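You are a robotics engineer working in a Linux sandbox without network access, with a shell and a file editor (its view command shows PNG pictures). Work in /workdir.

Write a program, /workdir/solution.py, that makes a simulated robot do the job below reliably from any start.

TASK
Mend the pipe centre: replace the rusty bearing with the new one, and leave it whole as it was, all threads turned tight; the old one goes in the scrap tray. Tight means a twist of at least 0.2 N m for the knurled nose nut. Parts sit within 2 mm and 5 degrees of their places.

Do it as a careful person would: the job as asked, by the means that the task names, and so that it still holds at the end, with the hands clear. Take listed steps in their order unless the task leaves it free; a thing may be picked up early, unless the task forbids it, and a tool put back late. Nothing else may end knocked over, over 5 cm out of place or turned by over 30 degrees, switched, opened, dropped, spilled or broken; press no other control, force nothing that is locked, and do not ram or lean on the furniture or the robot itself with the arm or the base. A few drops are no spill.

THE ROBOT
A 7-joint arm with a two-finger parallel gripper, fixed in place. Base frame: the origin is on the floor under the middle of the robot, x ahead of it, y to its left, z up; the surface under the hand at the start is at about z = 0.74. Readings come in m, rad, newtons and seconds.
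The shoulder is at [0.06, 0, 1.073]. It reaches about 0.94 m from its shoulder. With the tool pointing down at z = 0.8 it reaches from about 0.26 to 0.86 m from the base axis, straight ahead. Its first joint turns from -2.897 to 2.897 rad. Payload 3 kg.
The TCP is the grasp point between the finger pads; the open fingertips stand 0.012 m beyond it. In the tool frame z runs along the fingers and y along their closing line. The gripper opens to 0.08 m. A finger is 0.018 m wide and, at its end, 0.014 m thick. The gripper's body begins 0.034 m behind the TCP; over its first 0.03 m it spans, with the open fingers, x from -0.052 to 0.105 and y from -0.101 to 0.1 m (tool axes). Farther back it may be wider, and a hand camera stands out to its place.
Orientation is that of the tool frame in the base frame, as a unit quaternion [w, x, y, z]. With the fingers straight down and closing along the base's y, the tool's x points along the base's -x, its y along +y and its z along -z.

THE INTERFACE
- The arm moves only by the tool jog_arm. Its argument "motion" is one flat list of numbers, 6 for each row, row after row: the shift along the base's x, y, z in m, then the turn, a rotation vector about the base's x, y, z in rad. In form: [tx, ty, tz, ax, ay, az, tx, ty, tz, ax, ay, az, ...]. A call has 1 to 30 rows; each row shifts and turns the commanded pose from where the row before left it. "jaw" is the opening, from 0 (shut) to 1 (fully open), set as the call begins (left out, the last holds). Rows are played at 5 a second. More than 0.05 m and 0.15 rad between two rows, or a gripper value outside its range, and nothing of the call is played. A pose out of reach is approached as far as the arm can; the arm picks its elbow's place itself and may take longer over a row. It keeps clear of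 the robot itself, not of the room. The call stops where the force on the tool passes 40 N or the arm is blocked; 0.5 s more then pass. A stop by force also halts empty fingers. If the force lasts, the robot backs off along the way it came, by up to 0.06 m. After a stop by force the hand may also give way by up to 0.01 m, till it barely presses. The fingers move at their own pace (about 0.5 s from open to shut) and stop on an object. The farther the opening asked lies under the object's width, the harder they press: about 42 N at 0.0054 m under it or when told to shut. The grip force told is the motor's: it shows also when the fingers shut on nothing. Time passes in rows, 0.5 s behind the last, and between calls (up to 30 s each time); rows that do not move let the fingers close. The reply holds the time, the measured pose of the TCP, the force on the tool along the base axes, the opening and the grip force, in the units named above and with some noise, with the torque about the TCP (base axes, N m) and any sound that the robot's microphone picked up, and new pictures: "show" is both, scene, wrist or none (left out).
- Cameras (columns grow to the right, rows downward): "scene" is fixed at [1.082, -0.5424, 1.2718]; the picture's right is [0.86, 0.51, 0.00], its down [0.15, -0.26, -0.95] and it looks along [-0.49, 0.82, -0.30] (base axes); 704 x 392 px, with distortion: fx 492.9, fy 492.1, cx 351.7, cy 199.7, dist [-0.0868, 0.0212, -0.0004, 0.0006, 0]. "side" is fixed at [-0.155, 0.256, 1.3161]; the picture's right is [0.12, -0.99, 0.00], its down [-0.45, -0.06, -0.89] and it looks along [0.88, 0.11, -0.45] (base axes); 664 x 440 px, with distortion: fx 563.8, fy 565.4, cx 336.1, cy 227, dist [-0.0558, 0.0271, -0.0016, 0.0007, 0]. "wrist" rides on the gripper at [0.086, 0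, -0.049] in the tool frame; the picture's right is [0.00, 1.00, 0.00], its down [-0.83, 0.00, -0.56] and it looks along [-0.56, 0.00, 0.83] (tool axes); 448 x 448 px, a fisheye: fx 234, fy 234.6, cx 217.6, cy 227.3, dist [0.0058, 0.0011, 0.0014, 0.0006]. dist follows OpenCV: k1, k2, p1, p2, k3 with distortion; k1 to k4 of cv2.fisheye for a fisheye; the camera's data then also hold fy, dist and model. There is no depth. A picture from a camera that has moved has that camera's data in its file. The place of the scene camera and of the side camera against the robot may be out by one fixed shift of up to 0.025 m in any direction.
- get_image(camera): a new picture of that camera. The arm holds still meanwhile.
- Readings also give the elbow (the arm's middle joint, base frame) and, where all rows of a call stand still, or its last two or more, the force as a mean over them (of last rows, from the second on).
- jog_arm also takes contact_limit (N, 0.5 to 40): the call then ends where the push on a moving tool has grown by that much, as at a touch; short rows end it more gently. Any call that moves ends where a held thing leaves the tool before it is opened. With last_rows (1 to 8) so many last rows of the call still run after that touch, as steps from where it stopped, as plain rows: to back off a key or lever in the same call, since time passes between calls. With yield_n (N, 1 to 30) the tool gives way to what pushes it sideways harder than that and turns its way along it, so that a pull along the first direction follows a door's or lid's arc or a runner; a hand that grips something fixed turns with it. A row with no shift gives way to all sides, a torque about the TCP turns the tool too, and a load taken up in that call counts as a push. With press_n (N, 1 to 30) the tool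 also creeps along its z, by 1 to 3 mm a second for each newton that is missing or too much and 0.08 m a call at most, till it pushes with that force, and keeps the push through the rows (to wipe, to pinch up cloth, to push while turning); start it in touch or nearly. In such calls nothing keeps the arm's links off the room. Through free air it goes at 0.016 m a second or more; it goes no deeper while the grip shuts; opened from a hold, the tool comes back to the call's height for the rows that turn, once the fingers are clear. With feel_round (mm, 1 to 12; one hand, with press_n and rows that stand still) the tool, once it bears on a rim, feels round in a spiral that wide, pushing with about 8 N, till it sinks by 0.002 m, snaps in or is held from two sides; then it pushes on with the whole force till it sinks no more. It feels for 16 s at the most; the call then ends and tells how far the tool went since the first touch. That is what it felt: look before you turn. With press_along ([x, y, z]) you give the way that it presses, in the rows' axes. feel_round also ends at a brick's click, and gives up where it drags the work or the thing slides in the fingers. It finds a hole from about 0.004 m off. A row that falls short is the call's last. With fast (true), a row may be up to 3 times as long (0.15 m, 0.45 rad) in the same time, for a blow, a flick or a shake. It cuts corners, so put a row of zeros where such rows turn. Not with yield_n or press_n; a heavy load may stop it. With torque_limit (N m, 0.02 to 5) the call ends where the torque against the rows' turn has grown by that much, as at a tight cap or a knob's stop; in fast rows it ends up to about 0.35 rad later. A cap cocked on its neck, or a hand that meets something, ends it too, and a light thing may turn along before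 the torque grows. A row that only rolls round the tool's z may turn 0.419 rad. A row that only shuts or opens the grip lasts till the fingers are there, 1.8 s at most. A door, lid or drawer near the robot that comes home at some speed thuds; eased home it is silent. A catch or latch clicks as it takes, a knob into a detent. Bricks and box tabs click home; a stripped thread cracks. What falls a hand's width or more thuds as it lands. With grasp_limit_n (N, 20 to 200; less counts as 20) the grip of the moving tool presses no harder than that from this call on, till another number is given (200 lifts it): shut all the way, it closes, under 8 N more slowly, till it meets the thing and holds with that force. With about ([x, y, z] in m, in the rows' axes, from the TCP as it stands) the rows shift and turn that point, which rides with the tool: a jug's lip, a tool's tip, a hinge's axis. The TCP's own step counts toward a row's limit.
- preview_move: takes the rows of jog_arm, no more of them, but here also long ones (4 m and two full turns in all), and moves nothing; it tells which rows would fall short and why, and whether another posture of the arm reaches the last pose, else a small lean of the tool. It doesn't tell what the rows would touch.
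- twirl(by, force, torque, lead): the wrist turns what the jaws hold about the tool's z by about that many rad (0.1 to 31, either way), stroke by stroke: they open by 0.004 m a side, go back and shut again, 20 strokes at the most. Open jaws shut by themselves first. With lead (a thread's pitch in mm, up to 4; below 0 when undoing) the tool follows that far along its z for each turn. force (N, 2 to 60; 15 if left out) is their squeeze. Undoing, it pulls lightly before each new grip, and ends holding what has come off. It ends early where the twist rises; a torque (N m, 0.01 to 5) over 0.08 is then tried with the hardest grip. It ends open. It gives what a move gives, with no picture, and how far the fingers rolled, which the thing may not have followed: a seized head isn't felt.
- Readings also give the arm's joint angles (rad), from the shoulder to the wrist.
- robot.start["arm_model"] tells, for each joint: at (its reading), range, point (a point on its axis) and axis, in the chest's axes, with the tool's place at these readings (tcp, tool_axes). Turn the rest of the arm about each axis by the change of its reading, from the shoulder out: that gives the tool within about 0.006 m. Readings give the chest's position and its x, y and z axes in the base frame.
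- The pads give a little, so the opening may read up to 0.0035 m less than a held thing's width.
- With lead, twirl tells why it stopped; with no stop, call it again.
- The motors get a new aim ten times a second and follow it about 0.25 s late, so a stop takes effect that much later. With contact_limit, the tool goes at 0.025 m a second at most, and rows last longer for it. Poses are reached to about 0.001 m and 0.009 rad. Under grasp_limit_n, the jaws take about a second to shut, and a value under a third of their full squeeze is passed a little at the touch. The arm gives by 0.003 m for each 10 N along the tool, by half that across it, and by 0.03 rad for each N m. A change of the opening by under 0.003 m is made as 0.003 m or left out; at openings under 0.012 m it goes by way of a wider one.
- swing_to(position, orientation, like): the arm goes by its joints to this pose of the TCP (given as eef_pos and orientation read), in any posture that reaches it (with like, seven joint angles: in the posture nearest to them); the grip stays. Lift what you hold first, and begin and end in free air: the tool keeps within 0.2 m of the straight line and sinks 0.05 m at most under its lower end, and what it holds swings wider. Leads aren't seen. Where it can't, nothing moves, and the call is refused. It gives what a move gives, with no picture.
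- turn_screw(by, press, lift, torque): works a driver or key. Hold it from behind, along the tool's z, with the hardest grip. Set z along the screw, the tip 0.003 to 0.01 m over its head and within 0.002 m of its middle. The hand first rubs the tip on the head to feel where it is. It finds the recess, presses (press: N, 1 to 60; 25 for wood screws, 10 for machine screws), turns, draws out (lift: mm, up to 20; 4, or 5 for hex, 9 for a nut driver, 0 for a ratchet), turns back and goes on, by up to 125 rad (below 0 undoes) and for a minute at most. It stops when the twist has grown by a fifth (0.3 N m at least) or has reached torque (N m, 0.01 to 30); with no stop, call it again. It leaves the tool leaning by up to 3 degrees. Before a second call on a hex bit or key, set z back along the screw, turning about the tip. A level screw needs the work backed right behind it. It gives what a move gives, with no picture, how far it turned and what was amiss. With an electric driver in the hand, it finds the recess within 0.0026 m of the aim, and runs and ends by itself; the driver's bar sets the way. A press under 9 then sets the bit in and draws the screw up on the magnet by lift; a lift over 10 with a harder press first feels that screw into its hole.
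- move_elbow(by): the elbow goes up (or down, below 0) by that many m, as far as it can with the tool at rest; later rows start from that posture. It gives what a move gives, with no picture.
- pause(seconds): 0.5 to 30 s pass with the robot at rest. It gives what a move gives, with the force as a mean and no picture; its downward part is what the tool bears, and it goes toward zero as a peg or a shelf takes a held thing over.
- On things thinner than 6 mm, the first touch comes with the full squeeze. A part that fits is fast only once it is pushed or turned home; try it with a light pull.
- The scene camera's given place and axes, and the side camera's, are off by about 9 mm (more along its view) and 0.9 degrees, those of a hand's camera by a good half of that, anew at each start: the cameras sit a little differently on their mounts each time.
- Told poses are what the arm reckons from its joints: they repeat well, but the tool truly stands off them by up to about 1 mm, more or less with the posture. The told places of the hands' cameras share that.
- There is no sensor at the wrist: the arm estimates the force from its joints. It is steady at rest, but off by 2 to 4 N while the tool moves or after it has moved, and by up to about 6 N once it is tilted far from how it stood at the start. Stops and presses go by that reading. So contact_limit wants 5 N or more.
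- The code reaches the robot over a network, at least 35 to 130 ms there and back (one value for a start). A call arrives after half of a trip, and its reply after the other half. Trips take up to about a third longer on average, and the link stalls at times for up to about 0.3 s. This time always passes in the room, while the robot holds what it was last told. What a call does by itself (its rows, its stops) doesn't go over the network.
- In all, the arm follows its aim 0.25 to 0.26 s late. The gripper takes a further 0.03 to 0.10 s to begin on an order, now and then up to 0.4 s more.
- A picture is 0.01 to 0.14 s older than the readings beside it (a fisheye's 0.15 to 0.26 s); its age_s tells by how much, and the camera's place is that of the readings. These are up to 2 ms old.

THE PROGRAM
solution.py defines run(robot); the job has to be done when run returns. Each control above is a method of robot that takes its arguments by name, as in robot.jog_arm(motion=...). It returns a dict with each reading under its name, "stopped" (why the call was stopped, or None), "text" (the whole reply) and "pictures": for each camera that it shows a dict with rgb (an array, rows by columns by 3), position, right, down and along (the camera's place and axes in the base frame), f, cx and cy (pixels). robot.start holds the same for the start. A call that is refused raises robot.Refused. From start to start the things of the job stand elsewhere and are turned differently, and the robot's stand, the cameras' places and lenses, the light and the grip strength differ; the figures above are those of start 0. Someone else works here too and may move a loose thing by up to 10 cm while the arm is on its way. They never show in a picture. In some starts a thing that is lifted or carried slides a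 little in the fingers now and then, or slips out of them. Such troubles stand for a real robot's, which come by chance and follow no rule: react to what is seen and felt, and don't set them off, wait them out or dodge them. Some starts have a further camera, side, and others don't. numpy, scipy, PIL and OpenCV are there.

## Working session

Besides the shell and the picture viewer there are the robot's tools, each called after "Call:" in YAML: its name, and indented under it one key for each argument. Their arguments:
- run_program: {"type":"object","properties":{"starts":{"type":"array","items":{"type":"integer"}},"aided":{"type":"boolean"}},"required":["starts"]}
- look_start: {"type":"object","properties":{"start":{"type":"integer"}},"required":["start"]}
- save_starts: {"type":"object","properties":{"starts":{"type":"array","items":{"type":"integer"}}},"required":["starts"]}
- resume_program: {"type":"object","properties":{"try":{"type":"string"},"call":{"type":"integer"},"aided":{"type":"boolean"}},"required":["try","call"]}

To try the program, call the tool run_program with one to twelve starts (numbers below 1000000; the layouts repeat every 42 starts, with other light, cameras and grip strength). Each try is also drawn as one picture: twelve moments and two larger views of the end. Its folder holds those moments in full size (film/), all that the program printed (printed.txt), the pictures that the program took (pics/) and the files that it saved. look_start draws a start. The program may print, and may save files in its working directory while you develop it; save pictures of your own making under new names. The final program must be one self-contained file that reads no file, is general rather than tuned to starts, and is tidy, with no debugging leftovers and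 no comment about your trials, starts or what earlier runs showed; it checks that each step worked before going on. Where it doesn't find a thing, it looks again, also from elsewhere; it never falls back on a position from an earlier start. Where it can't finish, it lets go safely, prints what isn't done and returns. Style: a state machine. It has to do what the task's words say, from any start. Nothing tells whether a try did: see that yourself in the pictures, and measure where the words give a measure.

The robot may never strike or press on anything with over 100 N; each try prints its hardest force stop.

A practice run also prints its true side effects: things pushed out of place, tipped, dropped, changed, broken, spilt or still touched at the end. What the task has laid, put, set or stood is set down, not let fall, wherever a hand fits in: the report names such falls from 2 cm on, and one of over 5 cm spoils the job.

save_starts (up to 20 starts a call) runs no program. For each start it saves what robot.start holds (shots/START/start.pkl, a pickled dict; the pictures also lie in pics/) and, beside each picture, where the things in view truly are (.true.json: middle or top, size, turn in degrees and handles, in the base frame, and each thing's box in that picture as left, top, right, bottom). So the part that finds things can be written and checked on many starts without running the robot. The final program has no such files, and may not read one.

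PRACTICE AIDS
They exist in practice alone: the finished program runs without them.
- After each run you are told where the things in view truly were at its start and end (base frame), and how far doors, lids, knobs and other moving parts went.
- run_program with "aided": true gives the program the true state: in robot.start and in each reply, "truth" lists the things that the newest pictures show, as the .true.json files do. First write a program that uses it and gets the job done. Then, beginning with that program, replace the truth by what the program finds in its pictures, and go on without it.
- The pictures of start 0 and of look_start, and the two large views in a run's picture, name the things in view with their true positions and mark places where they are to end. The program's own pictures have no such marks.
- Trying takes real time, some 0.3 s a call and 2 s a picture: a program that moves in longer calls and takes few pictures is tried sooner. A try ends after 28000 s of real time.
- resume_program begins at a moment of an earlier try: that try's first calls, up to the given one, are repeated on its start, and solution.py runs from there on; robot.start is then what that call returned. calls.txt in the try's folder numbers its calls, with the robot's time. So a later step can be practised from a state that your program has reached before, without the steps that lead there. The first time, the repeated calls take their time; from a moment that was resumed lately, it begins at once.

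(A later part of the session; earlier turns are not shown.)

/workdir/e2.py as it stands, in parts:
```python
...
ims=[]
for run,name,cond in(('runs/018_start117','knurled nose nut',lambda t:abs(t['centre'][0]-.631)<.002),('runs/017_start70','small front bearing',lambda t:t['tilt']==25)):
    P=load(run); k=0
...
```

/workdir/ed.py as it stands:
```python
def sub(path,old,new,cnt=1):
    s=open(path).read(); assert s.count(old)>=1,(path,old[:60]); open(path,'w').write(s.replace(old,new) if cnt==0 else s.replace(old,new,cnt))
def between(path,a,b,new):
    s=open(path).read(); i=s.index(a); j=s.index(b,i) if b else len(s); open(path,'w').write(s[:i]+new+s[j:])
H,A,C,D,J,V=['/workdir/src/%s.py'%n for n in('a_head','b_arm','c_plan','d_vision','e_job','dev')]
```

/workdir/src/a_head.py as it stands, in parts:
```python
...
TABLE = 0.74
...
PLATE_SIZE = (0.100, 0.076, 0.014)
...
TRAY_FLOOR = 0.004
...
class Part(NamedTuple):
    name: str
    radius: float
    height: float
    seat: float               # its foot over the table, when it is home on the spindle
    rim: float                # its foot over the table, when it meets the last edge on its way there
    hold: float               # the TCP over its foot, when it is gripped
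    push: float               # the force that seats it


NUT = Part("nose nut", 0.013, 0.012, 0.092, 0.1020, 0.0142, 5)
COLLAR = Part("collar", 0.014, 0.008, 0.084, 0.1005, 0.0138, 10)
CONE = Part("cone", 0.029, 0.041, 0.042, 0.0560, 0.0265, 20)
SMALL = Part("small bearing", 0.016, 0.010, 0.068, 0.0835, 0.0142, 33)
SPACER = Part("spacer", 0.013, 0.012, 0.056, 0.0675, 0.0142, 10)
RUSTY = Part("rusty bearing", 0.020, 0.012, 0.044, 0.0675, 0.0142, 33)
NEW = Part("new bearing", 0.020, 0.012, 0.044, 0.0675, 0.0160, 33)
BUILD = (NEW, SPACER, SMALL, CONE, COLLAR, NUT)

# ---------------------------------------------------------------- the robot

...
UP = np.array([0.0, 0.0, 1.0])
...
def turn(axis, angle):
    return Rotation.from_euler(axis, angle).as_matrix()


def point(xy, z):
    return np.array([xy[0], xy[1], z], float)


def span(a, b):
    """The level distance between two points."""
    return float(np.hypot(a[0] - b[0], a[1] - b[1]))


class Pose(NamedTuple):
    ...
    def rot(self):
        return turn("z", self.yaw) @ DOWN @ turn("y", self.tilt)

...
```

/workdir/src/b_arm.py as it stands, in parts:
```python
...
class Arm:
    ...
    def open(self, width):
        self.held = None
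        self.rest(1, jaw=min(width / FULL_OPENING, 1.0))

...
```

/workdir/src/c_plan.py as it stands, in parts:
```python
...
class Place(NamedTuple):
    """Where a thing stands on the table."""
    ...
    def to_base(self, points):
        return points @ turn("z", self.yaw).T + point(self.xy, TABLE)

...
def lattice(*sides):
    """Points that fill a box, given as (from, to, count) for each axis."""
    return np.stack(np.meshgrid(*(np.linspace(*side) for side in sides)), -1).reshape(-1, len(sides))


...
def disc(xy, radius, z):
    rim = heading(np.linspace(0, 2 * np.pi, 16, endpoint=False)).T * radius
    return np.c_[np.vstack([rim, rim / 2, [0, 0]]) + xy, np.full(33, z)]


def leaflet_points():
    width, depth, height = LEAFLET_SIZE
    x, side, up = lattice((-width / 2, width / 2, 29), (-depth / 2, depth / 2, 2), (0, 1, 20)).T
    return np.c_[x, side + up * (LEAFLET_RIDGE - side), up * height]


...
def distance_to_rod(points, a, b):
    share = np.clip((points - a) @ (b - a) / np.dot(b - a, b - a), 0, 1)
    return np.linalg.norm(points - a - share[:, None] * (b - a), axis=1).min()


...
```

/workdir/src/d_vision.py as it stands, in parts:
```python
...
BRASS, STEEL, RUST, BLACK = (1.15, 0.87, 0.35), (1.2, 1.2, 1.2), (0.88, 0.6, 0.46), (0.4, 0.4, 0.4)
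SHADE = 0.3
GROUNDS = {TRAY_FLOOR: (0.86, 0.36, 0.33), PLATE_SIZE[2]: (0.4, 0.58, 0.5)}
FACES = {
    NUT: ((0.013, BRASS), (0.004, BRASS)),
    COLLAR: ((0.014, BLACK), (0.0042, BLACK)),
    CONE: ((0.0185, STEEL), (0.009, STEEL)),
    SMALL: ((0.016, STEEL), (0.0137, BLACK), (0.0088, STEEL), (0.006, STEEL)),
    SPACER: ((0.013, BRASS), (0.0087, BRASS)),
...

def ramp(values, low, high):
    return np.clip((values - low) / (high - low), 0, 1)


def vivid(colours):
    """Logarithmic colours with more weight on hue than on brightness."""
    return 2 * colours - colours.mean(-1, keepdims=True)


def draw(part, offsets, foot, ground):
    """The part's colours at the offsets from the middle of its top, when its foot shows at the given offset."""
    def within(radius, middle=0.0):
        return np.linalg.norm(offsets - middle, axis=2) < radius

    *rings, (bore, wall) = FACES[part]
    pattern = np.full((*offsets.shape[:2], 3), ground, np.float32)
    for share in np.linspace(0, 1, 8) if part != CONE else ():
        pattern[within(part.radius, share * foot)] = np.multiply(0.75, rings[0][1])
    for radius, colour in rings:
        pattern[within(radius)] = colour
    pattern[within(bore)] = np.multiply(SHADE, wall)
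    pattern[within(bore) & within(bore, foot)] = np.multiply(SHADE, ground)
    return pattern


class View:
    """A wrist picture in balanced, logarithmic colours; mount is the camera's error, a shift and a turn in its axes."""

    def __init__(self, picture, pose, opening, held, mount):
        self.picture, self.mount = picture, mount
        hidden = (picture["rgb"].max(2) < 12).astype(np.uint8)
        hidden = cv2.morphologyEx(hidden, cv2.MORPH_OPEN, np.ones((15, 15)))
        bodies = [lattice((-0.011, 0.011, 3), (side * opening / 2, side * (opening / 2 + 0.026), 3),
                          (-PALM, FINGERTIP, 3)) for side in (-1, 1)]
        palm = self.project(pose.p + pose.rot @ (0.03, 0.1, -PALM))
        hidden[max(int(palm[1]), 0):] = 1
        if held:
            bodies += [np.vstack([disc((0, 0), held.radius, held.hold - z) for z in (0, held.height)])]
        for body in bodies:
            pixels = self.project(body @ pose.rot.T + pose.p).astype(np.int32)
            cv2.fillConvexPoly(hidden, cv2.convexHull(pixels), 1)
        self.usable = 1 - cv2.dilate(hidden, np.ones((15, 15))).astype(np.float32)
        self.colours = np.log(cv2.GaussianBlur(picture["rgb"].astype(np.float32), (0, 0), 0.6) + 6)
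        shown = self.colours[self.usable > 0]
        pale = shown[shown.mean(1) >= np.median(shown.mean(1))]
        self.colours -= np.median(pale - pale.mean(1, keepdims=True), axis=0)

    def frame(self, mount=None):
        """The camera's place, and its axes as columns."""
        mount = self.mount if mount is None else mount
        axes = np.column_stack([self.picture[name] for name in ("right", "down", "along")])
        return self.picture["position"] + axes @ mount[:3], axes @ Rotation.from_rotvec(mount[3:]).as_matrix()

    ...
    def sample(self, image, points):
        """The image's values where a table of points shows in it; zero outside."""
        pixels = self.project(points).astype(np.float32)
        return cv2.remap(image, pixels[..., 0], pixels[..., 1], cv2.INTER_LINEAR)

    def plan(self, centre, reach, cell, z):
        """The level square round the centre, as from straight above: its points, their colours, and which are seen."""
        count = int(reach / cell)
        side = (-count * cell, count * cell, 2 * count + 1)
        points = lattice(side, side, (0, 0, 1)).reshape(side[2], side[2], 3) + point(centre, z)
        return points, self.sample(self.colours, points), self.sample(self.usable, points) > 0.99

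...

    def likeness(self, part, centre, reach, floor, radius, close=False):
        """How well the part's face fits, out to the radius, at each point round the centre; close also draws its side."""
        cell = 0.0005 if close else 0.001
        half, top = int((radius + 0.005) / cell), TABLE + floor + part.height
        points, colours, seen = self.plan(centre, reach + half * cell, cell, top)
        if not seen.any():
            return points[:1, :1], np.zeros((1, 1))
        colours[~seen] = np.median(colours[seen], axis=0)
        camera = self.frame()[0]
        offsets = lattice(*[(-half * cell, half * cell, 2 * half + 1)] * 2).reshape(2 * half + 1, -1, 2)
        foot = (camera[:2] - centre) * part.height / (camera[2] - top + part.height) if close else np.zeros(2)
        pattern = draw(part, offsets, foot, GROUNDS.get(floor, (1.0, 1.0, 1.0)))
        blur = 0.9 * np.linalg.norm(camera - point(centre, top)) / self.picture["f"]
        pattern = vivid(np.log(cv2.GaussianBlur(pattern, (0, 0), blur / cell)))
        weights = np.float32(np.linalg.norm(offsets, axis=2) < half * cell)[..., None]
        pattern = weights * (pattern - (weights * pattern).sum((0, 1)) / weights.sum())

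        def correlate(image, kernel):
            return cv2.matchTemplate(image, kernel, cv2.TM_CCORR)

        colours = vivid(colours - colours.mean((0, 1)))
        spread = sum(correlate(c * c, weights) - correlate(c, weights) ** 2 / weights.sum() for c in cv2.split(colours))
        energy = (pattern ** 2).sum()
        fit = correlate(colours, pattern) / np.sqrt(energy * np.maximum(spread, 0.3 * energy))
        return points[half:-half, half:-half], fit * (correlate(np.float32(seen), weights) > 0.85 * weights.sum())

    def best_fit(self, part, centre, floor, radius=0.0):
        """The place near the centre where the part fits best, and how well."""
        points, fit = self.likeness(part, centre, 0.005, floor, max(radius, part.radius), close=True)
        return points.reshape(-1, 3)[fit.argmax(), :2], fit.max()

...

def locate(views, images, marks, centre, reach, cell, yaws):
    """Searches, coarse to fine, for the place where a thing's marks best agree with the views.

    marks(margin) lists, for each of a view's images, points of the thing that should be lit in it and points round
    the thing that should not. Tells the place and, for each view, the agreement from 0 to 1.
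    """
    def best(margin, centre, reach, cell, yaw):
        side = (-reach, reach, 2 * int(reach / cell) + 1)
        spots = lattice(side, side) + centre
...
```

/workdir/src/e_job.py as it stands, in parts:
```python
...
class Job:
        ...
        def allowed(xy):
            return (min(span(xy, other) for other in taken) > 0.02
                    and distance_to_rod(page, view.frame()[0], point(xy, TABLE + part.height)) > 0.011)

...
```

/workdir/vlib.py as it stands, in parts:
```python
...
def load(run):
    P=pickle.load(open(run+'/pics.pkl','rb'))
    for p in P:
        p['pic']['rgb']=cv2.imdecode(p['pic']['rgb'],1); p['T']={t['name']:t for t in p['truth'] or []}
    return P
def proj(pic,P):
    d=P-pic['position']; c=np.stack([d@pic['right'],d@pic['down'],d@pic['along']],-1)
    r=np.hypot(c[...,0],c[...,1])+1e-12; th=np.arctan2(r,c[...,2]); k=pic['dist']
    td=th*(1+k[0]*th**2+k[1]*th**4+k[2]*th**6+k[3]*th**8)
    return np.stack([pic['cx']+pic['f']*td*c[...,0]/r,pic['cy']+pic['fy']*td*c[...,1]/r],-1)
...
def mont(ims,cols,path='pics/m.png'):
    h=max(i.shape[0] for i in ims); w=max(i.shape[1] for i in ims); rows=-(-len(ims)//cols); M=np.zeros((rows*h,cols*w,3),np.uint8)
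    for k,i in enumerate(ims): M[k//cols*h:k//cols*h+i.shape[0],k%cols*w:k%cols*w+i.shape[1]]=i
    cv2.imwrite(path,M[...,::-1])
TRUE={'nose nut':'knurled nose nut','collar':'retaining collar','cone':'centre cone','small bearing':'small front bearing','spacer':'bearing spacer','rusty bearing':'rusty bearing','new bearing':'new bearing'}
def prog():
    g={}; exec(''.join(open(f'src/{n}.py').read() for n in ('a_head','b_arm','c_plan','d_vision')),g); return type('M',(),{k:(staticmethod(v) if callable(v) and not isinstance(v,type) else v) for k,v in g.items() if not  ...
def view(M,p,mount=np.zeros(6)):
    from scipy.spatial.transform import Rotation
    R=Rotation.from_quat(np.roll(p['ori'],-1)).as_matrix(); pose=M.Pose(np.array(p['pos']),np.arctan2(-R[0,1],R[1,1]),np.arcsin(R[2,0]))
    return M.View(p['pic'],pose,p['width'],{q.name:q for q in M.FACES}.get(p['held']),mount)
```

View /workdir/pics/m.png

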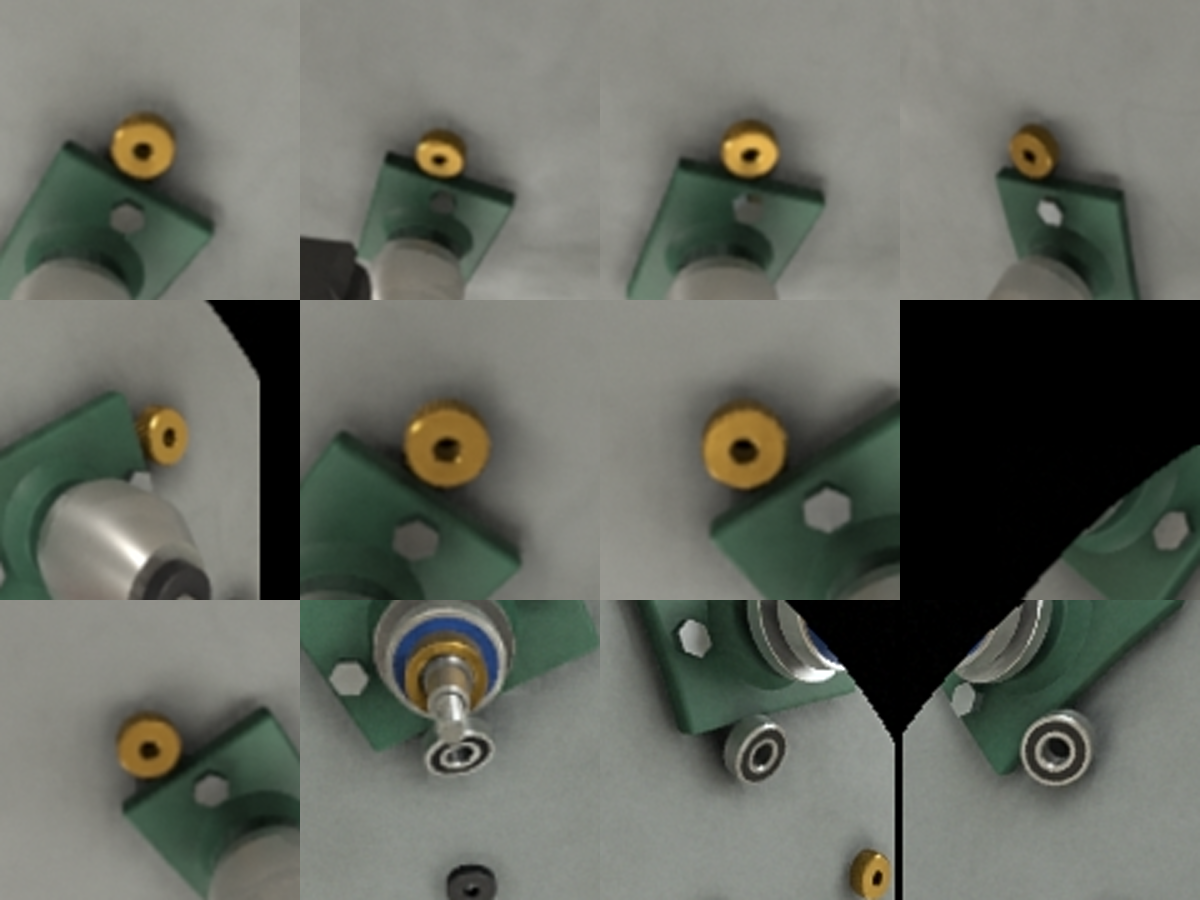

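```bash
cd /workdir && cat > e3.py <<'E'
from vlib import *
M=prog(); P=load('runs/018_start117')
for p in P:
    if p['n'] in (116,120,124,128,135,138,141,155):
        v=view(M,p,p['mount']); xy=np.array([.631,.458])
        pts,fit=v.likeness(M.NUT,xy,0.01,0.0,M.NUT.radius)
        print(p['n'],np.round(p['pos'],3),'rough %.2f'%fit.max(),'close %.2f'%v.best_fit(M.NUT,xy,0.0)[1],'plate %.2f'%v.best_fit(M.NUT,xy,0.014)[1],'rivals',[ '%.2f'%v.best_fit(o,xy,0,M.NUT.radius)[1] for o in M.FACES], p['spindle'])
E
python3 e3.py; grep -E "^(11[0-9]|12[0-9]|13[0-9]|14[01]) " runs/018_start117/log.txt | cut -c1-110 | head -40; grep chart runs/018_start117/log.txt
```

```text
116 [0.664 0.426 0.925] rough 0.47 close 0.39 plate 0.51 rivals ['0.39', '0.08', '0.24', '0.01', '0.13', '0.09', '-0.04'] [0.5728 0.5023]
120 [0.741 0.331 0.925] rough 0.45 close 0.33 plate 0.37 rivals ['0.33', '0.07', '0.10', '-0.09', '0.13', '-0.03', '-0.09'] [0.5728 0.5023]
124 [0.726 0.442 0.925] rough 0.39 close 0.30 plate 0.35 rivals ['0.30', '0.01', '0.21', '-0.04', '0.09', '0.07', '-0.03'] [0.5728 0.5023]
128 [0.57  0.262 0.925] rough 0.49 close 0.49 plate 0.34 rivals ['0.49', '0.18', '0.07', '0.06', '0.39', '0.29', '0.03'] [0.5728 0.5023]
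135 [0.516 0.656 0.925] rough 0.48 close 0.82 plate 0.36 rivals ['0.82', '0.38', '-0.01', '0.11', '0.59', '0.41', '0.12'] [0.5728 0.5023]
138 [0.633 0.461 0.874] rough 0.52 close 0.50 plate 0.54 rivals ['0.50', '0.15', '0.21', '0.07', '0.16', '0.12', '0.03'] [0.5728 0.5023]
141 [0.633 0.461 0.875] rough 0.49 close 0.51 plate 0.61 rivals ['0.51', '0.10', '0.17', '0.07', '0.16', '0.17', '0.05'] [0.5728 0.5023]
155 [0.664 0.427 0.926] rough 0.53 close 0.48 plate 0.55 rivals ['0.48', '0.12', '0.19', '0.07', '0.21', '0.20', '0.02'] [0.5728 0.5023]
110 t169 park.travel[nose] n6 p0.6636,0.4262,0.8746 e-28.9,23.9,-0.4 y3.090(+0.167) t-0.008 F0,-2,1.2 T-0.03 w
111 t170 back_off.open.rest[nose] n1 p0.6637,0.4261,0.8748 e0.1,-0.1,0.2 y3.092(+0.002) t-0.008 F-0,-2,2.2 T-0
112 t171 back_off[nose] n2 p0.6636,0.4261,0.8845 e0.0,-0.1,-0.5 y3.092(+0.002) t-0.008 F-1,-2,1.1 T-0.04 w48.3
113 t172 search.open.rest[nose] n1 p0.6635,0.4260,0.8848 e-0.1,-0.2,-0.2 y3.092(+0.002) t-0.008 F-1,-1,1.6 T-0
114 t172 search.look_at.travel[nose] n1 p0.6637,0.4260,0.9240 e0.1,-0.2,-1.0 y3.092(+0.002) t-0.008 F1,-2,1.1 
115 t173 search.look_at.travel[nose] n1 p0.6637,0.4262,0.9243 e0.1,0.0,-0.7 y2.969(-0.001) t-0.000 F1,-2,0.7 T
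116 t174 search.look_at.view.look.rest[nose] n1 p0.6639,0.4264,0.9250 e0.2,0.2,0.5 y2.971(+0.001) t-0.000 F-0,
117 t175 search.open.rest[nose] n1 p0.6639,0.4264,0.9250 e0.2,0.2,0.5 y2.971(+0.001) t-0.000 F-0,-1,1.8 T0.07 
118 t176 search.look_at.travel[nose] n1 p0.6639,0.4264,0.9250 e0.2,0.2,0.0 y2.971(+0.001) t-0.000 F-0,-1,1.8 T
119 t177 search.look_at.travel[nose] n3 p0.7405,0.3312,0.9253 e-0.2,0.4,0.3 y2.808(-0.000) t0.000 F-0,-2,0.9 T
120 t178 search.look_at.view.look.rest[nose] n1 p0.7410,0.3309,0.9251 e0.4,-0.2,-0.1 y2.808(-0.000) t0.003 F0,
121 t179 search.open.rest[nose] n1 p0.7409,0.3309,0.9252 e0.3,-0.2,-0.0 y2.808(-0.000) t0.003 F-0,-0,-0.5 T0.0
122 t181 search.look_at.travel[nose] n3 p0.7264,0.4400,0.9271 e1.1,-1.7,1.9 y2.684(+0.003) t-0.001 F0,-0,-0.3 
123 t182 search.look_at.travel[nose] n1 p0.7258,0.4416,0.9254 e0.5,-0.1,0.4 y2.684(+0.003) t-0.001 F-1,-1,-0.3
124 t183 search.look_at.view.look.rest[nose] n1 p0.7256,0.4415,0.9251 e-0.0,-0.1,-0.2 y2.684(+0.003) t-0.001 F
125 t184 search.open.rest[nose] n1 p0.7256,0.4415,0.9251 e-0.0,-0.1,-0.2 y2.684(+0.003) t-0.001 F-1,-1,-0.0 T0
126 t186 search.look_at.travel[nose] n6 p0.5694,0.2618,0.9248 e-0.8,-0.5,-0.5 y2.570(+0.001) t-0.002 F0,0,0.6 
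127 t187 search.look_at.travel[nose] n1 p0.5697,0.2623,0.9247 e-0.5,0.0,-0.3 y2.570(+0.001) t-0.004 F0,0,0.4 T
128 t188 search.look_at.view.look.rest[nose] n1 p0.5697,0.2622,0.9246 e-0.2,-0.1,-0.2 y2.570(+0.001) t-0.004 F
129 t189 search.open.rest[nose] n1 p0.5697,0.2623,0.9247 e-0.2,0.0,-0.1 y2.570(+0.001) t-0.004 F0,0,0.4 T-0.05
130 t190 search.look_at.travel[nose] n1 p0.5696,0.2623,0.9248 e-0.3,0.0,-0.2 y2.570(+0.001) t0.003 F0,1,0.1 T-
131 t192 search.look_at.travel[nose] n9 p0.4011,0.3340,0.9249 e-0.2,-0.3,-0.1 y3.651(-0.004) t0.002 F1,-2,1.8 
132 t193 search.look_at.view.look.rest[nose] n1 p0.4015,0.3340,0.9249 e0.3,-0.1,-0.0 y3.647(-0.008) t0.001 F1,
133 t194 search.open.rest[nose] n1 p0.4015,0.3340,0.9249 e0.3,-0.1,-0.0 y3.647(-0.008) t0.001 F1,-2,1.8 T-0.01
134 t196 search.look_at.travel[nose] n8 p0.5157,0.6556,0.9250 e0.3,-0.4,0.0 y3.320(-0.000) t0.002 F-1,-2,1.1 T
135 t197 search.look_at.view.look.rest[nose] n1 p0.5159,0.6558,0.9250 e0.3,0.1,0.0 y3.322(+0.002) t0.004 F-2,-
136 t200 search.look_at.travel[nose] n6 p0.6321,0.4624,0.9246 e-0.7,1.2,-0.4 y3.036(+0.002) t0.002 F0,0,2.5 T-
137 t202 search.look_at.travel[nose] n2 p0.6331,0.4613,0.8745 e0.3,0.1,-0.5 y3.036(+0.002) t0.002 F0,-0,0.1 T-
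138 t202 search.look_at.view.look.rest[nose] n1 p0.6330,0.4613,0.8744 e-0.0,0.0,-0.3 y3.036(+0.002) t0.002 F0,
139 t203 search.sight.look_at.travel[nose] n1 p0.6331,0.4611,0.8755 e0.1,-0.2,0.5 y3.036(+0.002) t0.002 F1,-0,
140 t206 search.sight.look_at.travel[nose] n11 p0.6325,0.4613,0.8747 e-0.3,0.1,-0.3 y1.718(-0.007) t0.000 F0,-
141 t207 search.sight.look_at.view.look.rest[nose] n1 p0.6327,0.4612,0.8750 e0.1,-0.1,0.2 y1.724(-0.001) t0.00
chart: spindle [-0.4  0.1] pyaw 2 lvl 0.0 tray [ 0.2 -3.1] new [ 0.4 -3.3] leaf [ 0.1 -0.4] clutter 118 views 6
```

```bash
cd /workdir && cp -r src src_bak3 && nproc && cat > e4.py <<'E'
from vlib import *
ims=[]
for run in ('runs/018_start86','runs/018_start90','runs/018_start97','runs/018_start84'):
    P=load(run); L=[]
    for p in P:
        t=p['T'].get('centre cone')
        if t and t['centre'][2]<.77:
            c=np.array(t['centre']); v=p['pic']['position']-c; d=np.linalg.norm(v); uv=proj(p['pic'],c)
            if 70<uv[0]<380 and 70<uv[1]<330: L.append((v[2]/d+d,p,uv,c))
    L.sort(key=lambda l:l[0])
    for _,p,uv,c in L[:3]:
        im=cv2.resize(p['pic']['rgb'],None,fx=3,fy=3,interpolation=cv2.INTER_CUBIC)
        a=np.linspace(0,6.283,20)
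        for r,z in((.029,0),(.029,.016),(.0185,.041)):
            for q in proj(p['pic'],np.c_[c[0]+r*np.cos(a),c[1]+r*np.sin(a),0*a+.74+z]): cv2.circle(im,(int(q[0]*3+1),int(q[1]*3+1)),1,(255,0,0),-1)
        x,y=int(uv[0]*3),int(uv[1]*3); ims.append(im[y-150:y+150,x-150:x+150])
mont(ims,4)
E
python3 e4.py
```

```text
2
```

View /workdir/pics/m.png

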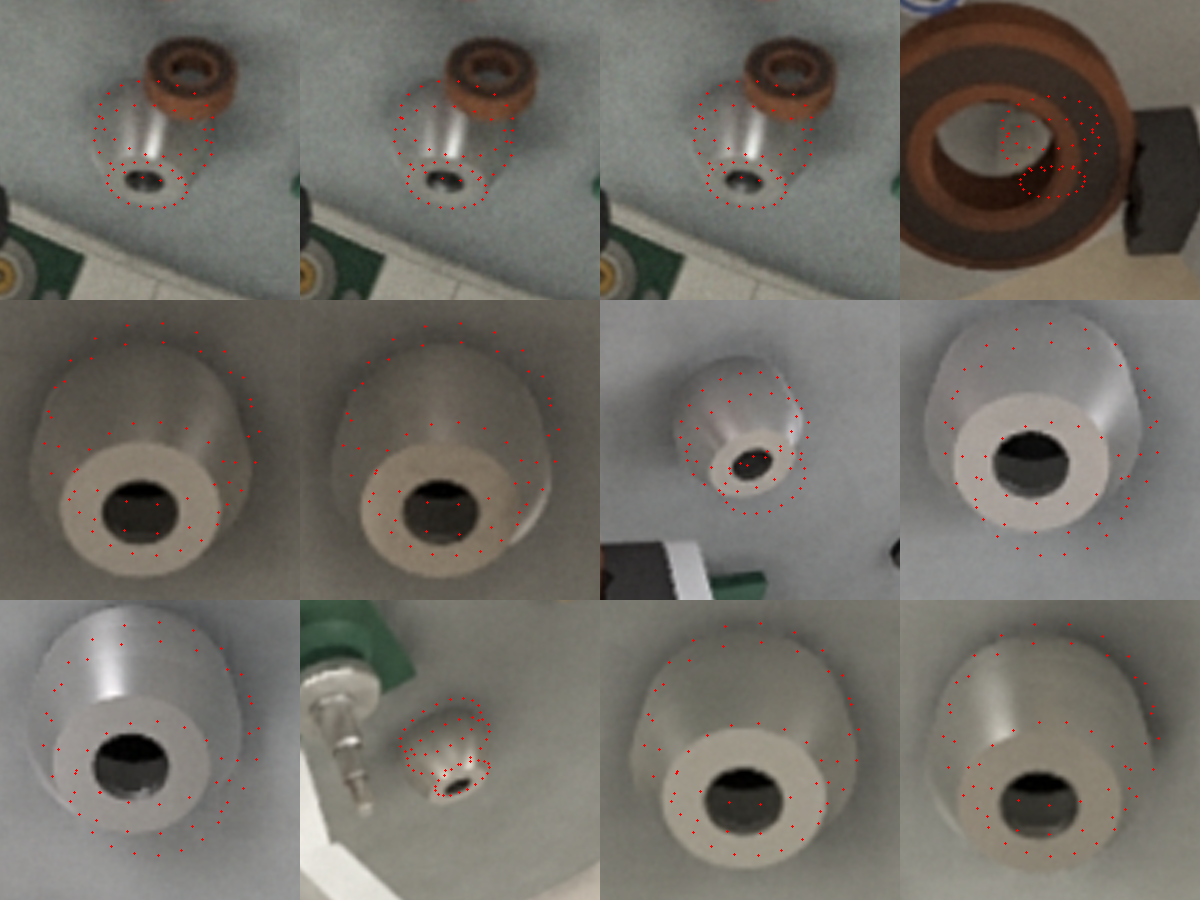

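```bash
cd /workdir && cat > p1.py <<'E'
from ed import *
sub(H,'''    push: float               # the force that seats it

''','''    push: float               # the force that seats it

    @property
    def edges(self):
        """The circles round its outside, from the foot up, as radius and height over its middle."""
        foot, top = (self.radius, -self.height / 2), (self.radius, self.height / 2)
        return np.array([foot, (self.radius, -0.005), (0.0185, top[1])] if self == CONE else [foot, top])

    def resting(self, lean):
        """How high its middle is over its lowest point, when its axis leans so far."""
        return (self.edges @ (abs(np.sin(lean)), -np.cos(lean))).max()

''')
between(D,'def draw(part','class View','''def draw(part, rot, camera, half, cell, ground):
    """The part, turned by rot, as the camera sees it on a level square whose middle is half its height over its own."""
    def within(*circles):
        points = np.vstack([disc((0, 0), radius, z)[:16] for radius, z in circles]) @ rot.T - part.height / 2 * UP
        points = camera + (points - camera) * camera[2] / (camera[2] - points[:, 2:])
        mask = np.zeros((2 * half + 1, 2 * half + 1), np.uint8)
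        corners = cv2.convexHull(np.int32(16 * (points[:, :2] / cell + half)))
        return cv2.fillConvexPoly(mask, corners, 1, shift=4) > 0

    side = np.sign(camera @ rot[:, 2])
    face, light = side * part.height / 2, 0.75 + 0.25 * side * rot[2, 2]
    *rings, (bore, wall) = CAVITY if part == CONE and side < 0 else FACES[part]
    pattern = np.full((2 * half + 1, 2 * half + 1, 3), ground, np.float32)
    if part != CONE:
        pattern[within(*part.edges)] = np.multiply(1 - 0.25 * abs(rot[2, 2]), rings[0][1])
    for radius, colour in rings:
        pattern[within((radius, face))] = np.multiply(light, colour)
    pattern[within((bore, face))] = np.multiply(SHADE, wall)
    pattern[within((bore, face)) & within((bore, -face))] = np.multiply(SHADE, ground)
    return pattern


''')
sub(D,'''}


def ramp''','''}
CAVITY = ((0.029, STEEL), (0.0205, STEEL))    # the cone from below


def ramp''')
E
python3 p1.py; cat > t1.py <<'E'
# timing and look of the drawing
from vlib import *
import time
M=prog(); ims=[]
for part in (M.NUT,M.RUSTY,M.SMALL,M.CONE):
    for lean,way in((0,0),(.5,1),(1.57,0),(1.57,1.2),(1.57,1.57),(2,3)):
        t=time.time(); im=M.draw(part,M.turn('z',way)@M.turn('y',lean),np.array([.086,0,.18]),80,.0005,(1,1,1)); t=time.time()-t
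        ims.append(np.uint8(np.clip(im*140,0,255)))
print(t); mont(ims,6)
E
python3 t1.py
```

```text
0.0006225109100341797
```

View /workdir/pics/m.png

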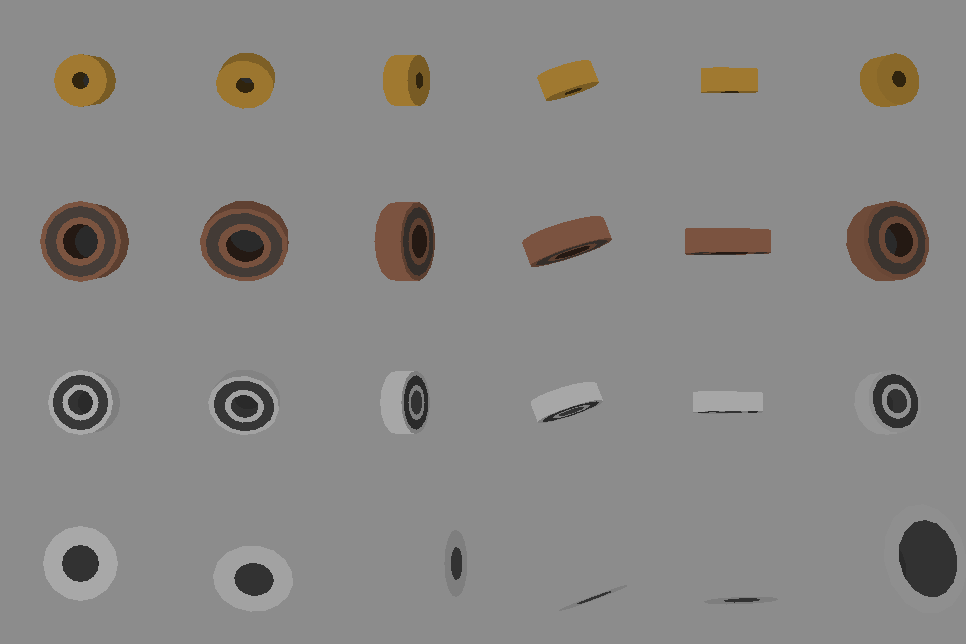

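```bash
cd /workdir && cat > p2.py <<'E'
from ed import *
sub(D,"disc((0, 0), radius, z)[:16] for radius, z in circles]) @ rot.T - part.height / 2 * UP\n",
      "disc((0, 0), radius - cell / 3, z)[:16] for radius, z in circles])\n        points = points @ rot.T - part.height / 2 * UP\n")
sub(D,'''def ramp(''','''class Lie(NamedTuple):
    """How a part lies: its middle, its lowest point over the table, and how far and which way its axis leans."""
    xy: np.ndarray
    floor: float = 0.0
    lean: float = 0.0
    way: float = 0.0

    @property
    def rot(self):
        return turn("z", self.way) @ turn("y", self.lean)


def ramp(''')
sub(D,'''        self.colours -= np.median(pale - pale.mean(1, keepdims=True), axis=0)
''','''        self.colours -= np.median(pale - pale.mean(1, keepdims=True), axis=0)
        plate = ramp(self.colours[..., 1] - self.colours[..., ::2].max(2), GR0, GR1)[..., None]
        self.plain = self.colours + plate * (np.median(shown) - DARKER - self.colours)    # with the green plate painted out
        self.plain = np.maximum(self.plain, np.median(shown) - CLIP)
''')
sub(D,'''SHADE = 0.3
GROUNDS = {TRAY_FLOOR: (0.86, 0.36, 0.33), PLATE_SIZE[2]: (0.4, 0.58, 0.5)}
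''','''SHADE = 0.3
GR0,GR1,DARKER,CLIP=0.03,0.1,0.15,1.5
GROUNDS = {TRAY_FLOOR: (0.86, 0.36, 0.33)}
''')
sub(D,"return points, self.sample(self.colours, points), self","return points, self.sample(self.plain if plain else self.colours, points), self")
sub(D,"def plan(self, centre, reach, cell, z):","def plan(self, centre, reach, cell, z, plain=False):")
between(D,"    def likeness(","def locate(",'''    def likeness(self, part, lie, reach, cell, radius=0.0, face_only=False):
        """How well the part fits, out to the radius, at each point round the place where it is thought to lie."""
        half = int((max(radius, part.radius) + 0.005) / cell)
        top = TABLE + lie.floor + part.resting(lie.lean) + part.height / 2
        points, colours, seen = self.plan(lie.xy, reach + half * cell, cell, top, plain=True)
        points = points[half:-half, half:-half]
        if not seen.any():
            return points, np.zeros(points.shape[:2])
        colours[~seen] = np.median(colours[seen], axis=0)
        camera = self.frame()[0] - point(lie.xy, top)
        pattern = draw(part, lie.rot, 100 * UP if face_only else camera, half, cell, GROUNDS.get(lie.floor, (1, 1, 1)))
        blur = 0.9 * np.linalg.norm(camera) / self.picture["f"]
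        pattern = vivid(np.log(cv2.GaussianBlur(pattern, (0, 0), blur / cell)))
        weights = np.float32(np.hypot(*np.ogrid[-half:half + 1, -half:half + 1]) < half)[..., None]
        pattern = weights * (pattern - (weights * pattern).sum((0, 1)) / weights.sum())

        def correlate(image, kernel):
            return cv2.matchTemplate(image, kernel, cv2.TM_CCORR)

        colours = vivid(colours - colours.mean((0, 1)))
        spread = sum(correlate(c * c, weights) - correlate(c, weights) ** 2 / weights.sum() for c in cv2.split(colours))
        energy = (pattern ** 2).sum()
        fit = correlate(colours, pattern) / np.sqrt(energy * np.maximum(spread, 0.3 * energy) + 1e-9)
        return points, fit * (correlate(np.float32(seen), weights) > 0.85 * weights.sum())

    def peaks(self, part, lie, reach, least, **options):
        """The points round the place where the part fits at least so well, with their scores."""
        points, fit = self.likeness(part, lie, reach, 0.001, **options)
        peaks = (fit == cv2.dilate(fit, np.ones((15, 15)))) & (fit > least)
        return list(zip(fit[peaks], points[peaks]))

    def best_fit(self, part, centre, floor, radius=0.0):
        """The place near the centre where the upright part fits best, and how well."""
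        points, fit = self.likeness(part, Lie(centre, floor), 0.005, 0.0005, radius)
        return points.reshape(-1, 3)[fit.argmax(), :2], fit.max()

    def find(self, part, centre, reach, floor, allowed, least):
        """The place of the part, upright and floor high at an allowed place within reach of the centre; or None."""
        peaks = self.peaks(part, Lie(centre, floor), reach, least - 0.25, face_only=True)
        found, camera = [], self.frame()[0]
        for peak in likeliest(peaks, allowed):
            xy, score = self.best_fit(part, peak[:2], floor)
            ray = (peak - camera) / (peak[2] - camera[2])
            rivals = (self.best_fit(other, (peak + ray * (other.height - part.height))[:2], floor, part.radius)[1]
                      for other in FACES if other != part)
            if score > least and score > max(rivals) - 0.03:
                found.append((score, xy))
        return max(found, key=score_of)[1] if found else None

    def suspects(self, part, centre, allowed):
        """Allowed places round the centre where the part may be, however it lies."""
        tiles = lattice((-0.24, 0.24, 5), (-0.24, 0.24, 5)) + centre
        peaks = [peak for xy in tiles for lean, way in leanings(part, (np.pi / 2,))
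                 for peak in self.peaks(part, Lie(xy, 0.0, lean, way), 0.06, 0.35)]
        return [peak[:2] for peak in likeliest(peaks, allowed)]


def score_of(find):
    return find[0]


def likeliest(peaks, allowed, most=6):
    """The points of the highest few peaks that are at allowed places and apart."""
    points = []
    for _, peak in sorted(peaks, key=score_of, reverse=True)[:300]:
        if len(points) < most and all(span(peak, other) > 0.012 for other in points) and allowed(peak[:2]):
            points.append(peak)
    return points


def leanings(part, leans):
    """Pairs of lean and way: upright, and each of the leans to all sides. A ring is the same either way up."""
    sides = [(lean, way) for lean in leans
             for way in np.arange(6 if lean == np.pi / 2 and part != CONE else 12) * np.pi / 6]
    return [(0.0, 0.0), *sides] + [(np.pi, 0.0)] * (part == CONE)


def examine(views, part, xy):
    """How well the part fits near the place in all the views together, and how it then lies."""
    def tried(lie, reach):
        maps = [view.likeness(part, lie, reach, 0.001) for view in views]
        fit = np.mean([fit for _, fit in maps], axis=0)
        return fit.max(), lie._replace(xy=maps[0][0].reshape(-1, 3)[fit.argmax(), :2])

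    def refined(best):
        for step in (1.0, 1.0, 0.5, 0.5, 0.25, 0.25):
            for name, change in (("way", 0.26), ("lean", 0.2), ("floor", 0.005)):
                lies = [best[1]._replace(**{name: getattr(best[1], name) + side * step * change}) for side in (-1, 1)]
                best = max([best] + [tried(lie, 0.006) for lie in lies if lie.floor >= 0], key=score_of)
        return best

    leans = (0.5, 1.0, np.pi / 2) + (2.0,) * (part == CONE)
    rough = [tried(Lie(xy, floor, lean, way), 0.01 + part.radius) for floor in (0.0, PLATE_SIZE[2])[:len(views)]
             for lean, way in leanings(part, leans)]
    return max(map(refined, sorted(rough, key=score_of)[-len(views) - 1:]), key=score_of)


''')
E
python3 p2.py; cat > t2.py <<'E'
# flat regression: score at the true place, by settings
from vlib import *
import sys,time
M=prog(); G=M.draw.__globals__
S=[]
for run in ['runs/018_start%d'%n for n in (117,84,89,91,95,98,101,105)]+['runs/017_start%d'%n for n in (70,54,75,68)]:
    for p in load(run):
        if p['state'][0] in('survey','measure'): continue
        part=[q for q in M.FACES if q.name==p['part']][0]; t=p['T'].get(TRUE[part.name])
        if not t or p['held'] or t['tilt']%180>3: continue
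        fl=t['centre'][2]-.74-part.height/2
        if fl>.02 or np.linalg.norm(np.array(t['centre'][:2])-p['pos'][:2])>.2: continue
        S.append((run,p,part,np.array(t['centre'][:2]),min((0,.004,.014),key=lambda f:abs(f-fl))))
pickle.dump([(r,p,q.name,xy,f) for r,p,q,xy,f in S],open('flat.pkl','wb'))
for cfg in [(5,6,0,9),(.03,.1,.15,9),(.03,.1,.15,1.5),(.03,.1,.3,1.5),(.03,.1,.15,1.2),(.05,.15,.15,1.5),(0.0,.06,.15,1.5)]:
    G['GR0'],G['GR1'],G['DARKER'],G['CLIP']=cfg; R={}
    for run,p,part,xy,fl in S:
        v=view(M,p,p['mount']); f,s=v.best_fit(part,xy,fl)
        if s>0.05: R.setdefault('117nut' if '117' in run and abs(xy[0]-.631)<.002 else part.name[:5],[]).append(s)
    print(cfg,' '.join('%s %.2f/%.2f'%(k,np.percentile(v,10),np.median(v)) for k,v in sorted(R.items())))
E
time python3 t2.py
```

```text
(5, 6, 0, 9) 117nut 0.32/0.51 colla 0.87/0.94 cone 0.83/0.86 new b 0.89/0.91 nose  0.79/0.90 rusty 0.71/0.80 small 0.79/0.90 space 0.87/0.90
(0.03, 0.1, 0.15, 9) 117nut 0.49/0.68 colla 0.88/0.94 cone 0.83/0.86 new b 0.89/0.91 nose  0.79/0.90 rusty 0.71/0.80 small 0.79/0.90 space 0.87/0.90
(0.03, 0.1, 0.15, 1.5) 117nut 0.51/0.68 colla 0.92/0.96 cone 0.85/0.90 new b 0.89/0.91 nose  0.78/0.91 rusty 0.62/0.70 small 0.78/0.91 space 0.88/0.90
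(0.03, 0.1, 0.3, 1.5) 117nut 0.49/0.68 colla 0.92/0.96 cone 0.85/0.90 new b 0.89/0.91 nose  0.78/0.91 rusty 0.62/0.70 small 0.78/0.91 space 0.88/0.90
(0.03, 0.1, 0.15, 1.2) 117nut 0.53/0.69 colla 0.93/0.96 cone 0.85/0.90 new b 0.89/0.91 nose  0.76/0.89 rusty 0.52/0.59 small 0.78/0.91 space 0.88/0.90
(0.05, 0.15, 0.15, 1.5) 117nut 0.49/0.66 colla 0.92/0.96 cone 0.85/0.90 new b 0.89/0.91 nose  0.78/0.91 rusty 0.62/0.70 small 0.78/0.91 space 0.88/0.90
(0.0, 0.06, 0.15, 1.5) 117nut 0.55/0.71 colla 0.92/0.96 cone 0.85/0.89 new b 0.89/0.91 nose  0.78/0.91 rusty 0.62/0.70 small 0.78/0.90 space 0.88/0.90
real	1m13.663s
user	1m11.423s
sys	0m2.380s
```

```bash
cd /workdir && cat > t3.py <<'E'
from vlib import *
M=prog(); G=M.draw.__globals__
S=pickle.load(open('flat.pkl','rb')); ims=[]
G['GR0'],G['GR1'],G['DARKER'],G['CLIP']=0.0,.06,.15,9
k=0
for run,p,name,xy,fl in S:
    if ('117' in run and abs(xy[0]-.631)<.002 and p['n'] in(116,120,124,138,141,155)) or (name[:2]=='ru' and k<6):
        k+=name[:2]=='ru'
        part=[q for q in M.FACES if q.name==name][0]
        v=view(M,p,p['mount']); f,s=v.best_fit(part,xy,fl)
        _,c,_=v.plan(xy,.03,.0003,.752+fl,plain=True); im=np.uint8(np.clip(np.exp(c)-6,0,255)).copy(); cv2.putText(im,'%.2f'%s,(5,20),0,.6,(255,255,0)); ims.append(im)
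        if name[:2]=='ru': t=np.median(v.colours[v.usable>0]); print(np.exp(c[5,100]-t),np.exp(c[100,40]-t),np.exp(c[100,100]-t),np.exp(c[100,50]-t))
mont(ims,6)
E
python3 t3.py
```

```text
[0.809  0.3464 0.3257] [0.7261 0.5212 0.4238] [0.3315 0.1433 0.1298] [0.5532 0.473  0.4244]
[0.9148 0.3251 0.2957] [0.8751 0.5503 0.4356] [0.3686 0.155  0.1265] [0.5512 0.4424 0.385 ]
[0.9037 0.3321 0.3138] [0.7513 0.5212 0.4137] [0.3571 0.136  0.1184] [0.5263 0.4313 0.3803]
[0.8217 0.5103 0.4799] [0.5671 0.4603 0.3974] [0.3562 0.1607 0.1487] [0.5812 0.4806 0.4112]
[1.0083 0.338  0.298 ] [0.7281 0.4956 0.4101] [0.3673 0.1364 0.1184] [0.518  0.4366 0.3835]
[0.9845 0.3714 0.3393] [0.659  0.4917 0.4096] [0.3486 0.1246 0.1036] [0.5206 0.4396 0.398 ]
```

View /workdir/pics/m.png

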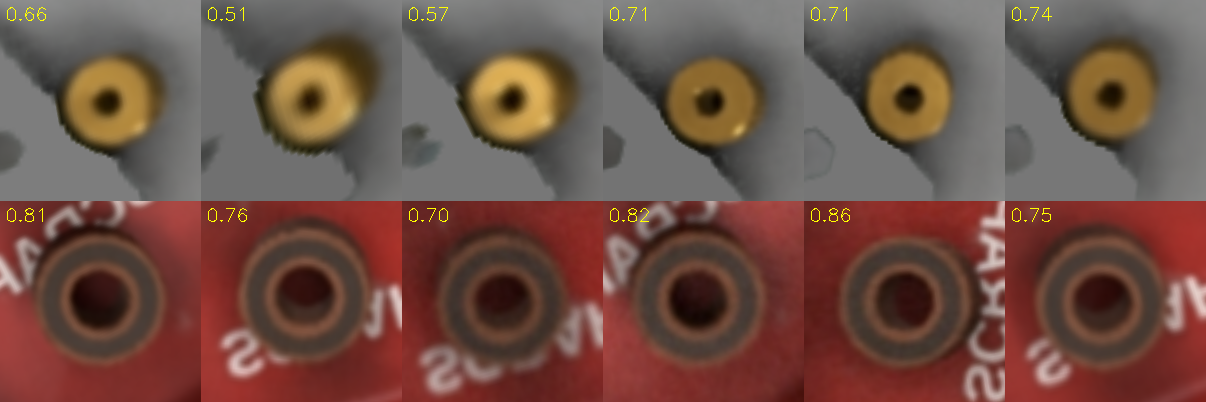

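```bash
cd /workdir && cat > p3.py <<'E'
from ed import *
between(D,"        plate = ramp(self.colours","    def frame(",'''        plate = cv2.dilate(ramp(self.colours[..., 1] - self.colours[..., ::2].max(2), 0.03, 0.1), np.ones((3, 3)))
        self.plain = self.colours + plate[..., None] * (np.median(shown) - 0.2 - self.colours)    # the plate painted out

''')
sub(D,"GR0,GR1,DARKER,CLIP=0.03,0.1,0.15,1.5\n","")
E
python3 p3.py; sed -i 's/^for cfg in .*/for cfg in [(0,0,0,0)]:/' t2.py; python3 t2.py; cat > t4.py <<'E'
from vlib import *
import time,sys
M=prog()
for run,part,cond in(('runs/018_start86',M.RUSTY,lambda t:t['tilt']==90),('runs/018_start90',M.NUT,lambda t:t['tilt']==90),('runs/017_start70',M.SMALL,lambda t:t['tilt']==25),('runs/018_start117',M.NUT,lambda t:abs(t['centre'][0]-.631)<.002)):
    k=0; close=[]
    for p in load(run):
        t=p['T'].get(TRUE[part.name])
        if not(t and cond(t)) or p['held']: continue
        v=view(M,p,p['mount']); c=np.array(t['centre'][:2]); d=M.span(c,p['pos'])
        if d<.12: close.append((v,c,p['n']))
        if k<4 and p['state'][0]=='search':
            k+=1; t0=time.time()
            taken=[xy for n,xy in p['lying'].items() if n!=part.name]+[p['spindle']]; page=M.Place(*p['leaflet']).to_base(M.leaflet_points())
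            al=lambda xy:min(M.span(xy,o) for o in taken)>.02 and M.distance_to_rod(page,v.frame()[0],M.point(xy,.74+part.height))>.011
            S=v.suspects(part,np.array(p['pos'][:2]),al); t1=time.time()
            R=[M.examine([v],part,xy) for xy in S]
            print(run[5:],p['n'],'d%.2f %.1fs %.1fs'%(d,t1-t0,time.time()-t1),' | '.join('%.2f e%.0f l%.0f'%(s,1000*M.span(l.xy,c),np.degrees(l.lean)) for s,l in R))
    for a,b in list(zip(close,close[1:]))[:5]:
        t0=time.time(); s,l=M.examine([a[0],b[0]],part,a[1]+.005); print('   two',a[2],b[2],'%.2f'%s,np.round((l.xy-b[1])*1000,1),'floor %.3f lean %.0f way %.0f  %.1fs'%(l.floor,np.degrees(l.lean),np.degrees(l.way),time.time()-t0))
E
python3 t4.py
```

```text
(0, 0, 0, 0) 117nut 0.72/0.76 colla 0.88/0.95 cone 0.82/0.86 new b 0.89/0.91 nose  0.79/0.90 rusty 0.71/0.80 small 0.79/0.90 space 0.87/0.90
018_start86 214 d0.04 2.1s 3.2s 0.82 e2 l87 | 0.57 e34 l43 | 0.54 e103 l72 | 0.59 e183 l46 | 0.62 e148 l54 | 0.64 e149 l57
018_start86 218 d0.14 2.5s 4.0s 0.89 e4 l87 | 0.71 e133 l90 | 0.62 e395 l70 | 0.62 e84 l6 | 0.89 e7 l87 | 0.69 e149 l57
018_start86 222 d0.10 2.3s 3.8s 0.85 e1 l87 | 0.74 e122 l84 | 0.58 e113 l96 | 0.56 e65 l0 | 0.69 e178 l57 | 0.73 e134 l40
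018_start86 225 d0.25 2.6s 4.2s 0.81 e4 l87 | 0.64 e121 l66 | 0.63 e63 l54 | 0.63 e63 l54 | 0.81 e6 l87 | 0.63 e63 l54
   two 214 222 0.83 [1. 0.] floor 0.000 lean 87 way 67  1.8s
   two 222 243 0.86 [1. 0.] floor 0.000 lean 87 way 67  1.8s
   two 243 249 0.85 [1. 0.] floor 0.000 lean 87 way 67  1.8s
   two 249 273 0.85 [1. 0.] floor 0.000 lean 90 way 67  1.8s
   two 273 280 0.84 [2. 0.] floor 0.000 lean 90 way 67  1.7s
018_start90 481 d0.46 1.9s 2.4s 0.55 e674 l101 | 0.55 e676 l101 | 0.55 e671 l104 | 0.64 e668 l46 | 0.48 e677 l17 | 0.66 e636 l46
018_start90 494 d0.24 2.0s 0.8s 0.67 e17 l72 | 0.67 e17 l72
018_start90 498 d0.32 2.0s 2.4s 0.92 e3 l90 | 0.92 e3 l90 | 0.91 e7 l90 | 0.51 e586 l90 | 0.50 e342 l29 | 0.46 e535 l32
018_start90 502 d0.36 2.0s 1.7s 0.55 e511 l90 | 0.50 e536 l90 | 0.54 e508 l90 | 0.55 e511 l90
   two 540 543 0.88 [1. 0.] floor 0.000 lean 84 way 60  1.4s
   two 543 559 0.70 [ 0. -2.] floor 0.000 lean 90 way 60  1.4s
   two 559 562 0.87 [1. 0.] floor 0.003 lean 90 way 52  1.4s
   two 562 578 0.80 [0. 3.] floor 0.000 lean 86 way 41  1.3s
   two 578 581 0.86 [1. 0.] floor 0.003 lean 90 way 37  1.4s
017_start70 365 d0.05 2.1s 2.7s 0.68 e200 l90 | 0.72 e303 l57 | 0.65 e234 l57 | 0.80 e4 l90 | 0.56 e166 l90 | 0.65 e232 l60
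017_start70 378 d0.18 2.0s 2.7s 0.81 e370 l54 | 0.82 e364 l46 | 0.56 e350 l63 | 0.81 e370 l54 | 0.90 e433 l43 | 0.81 e370 l54
017_start70 381 d0.21 2.0s 2.7s 0.89 e4 l93 | 0.70 e93 l52 | 0.70 e93 l52 | 0.50 e92 l87 | 0.50 e91 l84 | 0.89 e4 l93
017_start70 385 d0.20 2.0s 2.8s 0.89 e470 l79 | 0.66 e387 l52 | 0.73 e349 l57 | 0.66 e387 l52 | 0.85 e1 l26 | 0.74 e375 l69
   two 365 405 0.74 [2. 0.] floor 0.000 lean 26 way 221  1.4s
   two 405 408 0.83 [2. 0.] floor 0.000 lean 29 way 221  1.5s
   two 408 411 0.86 [2. 0.] floor 0.000 lean 29 way 210  1.7s
018_start117 116 d0.05 1.9s 2.5s 0.76 e8 l0 | 0.52 e153 l90 | 0.50 e234 l57 | 0.52 e153 l90 | 0.40 e249 l0 | 0.55 e136 l11
018_start117 120 d0.17 1.7s 0.8s 0.75 e22 l-3 | 0.39 e282 l90
018_start117 124 d0.10 1.8s 1.2s 0.73 e13 l6 | 0.44 e315 l90 | 0.53 e136 l14
018_start117 128 d0.21 1.8s 0.8s 0.89 e13 l6 | 0.89 e13 l6
   two 116 124 0.72 [2. 0.] floor 0.000 lean 3 way 49  1.3s
   two 124 138 0.71 [2. 1.] floor 0.000 lean 0 way 0  1.2s
   two 138 141 0.74 [1. 0.] floor 0.000 lean -0 way 41  1.2s
   two 141 155 0.79 [ 1. -2.] floor 0.001 lean 6 way 371  1.3s
   two 155 163 0.77 [ 2. -2.] floor 0.003 lean -0 way 19  1.2s
```

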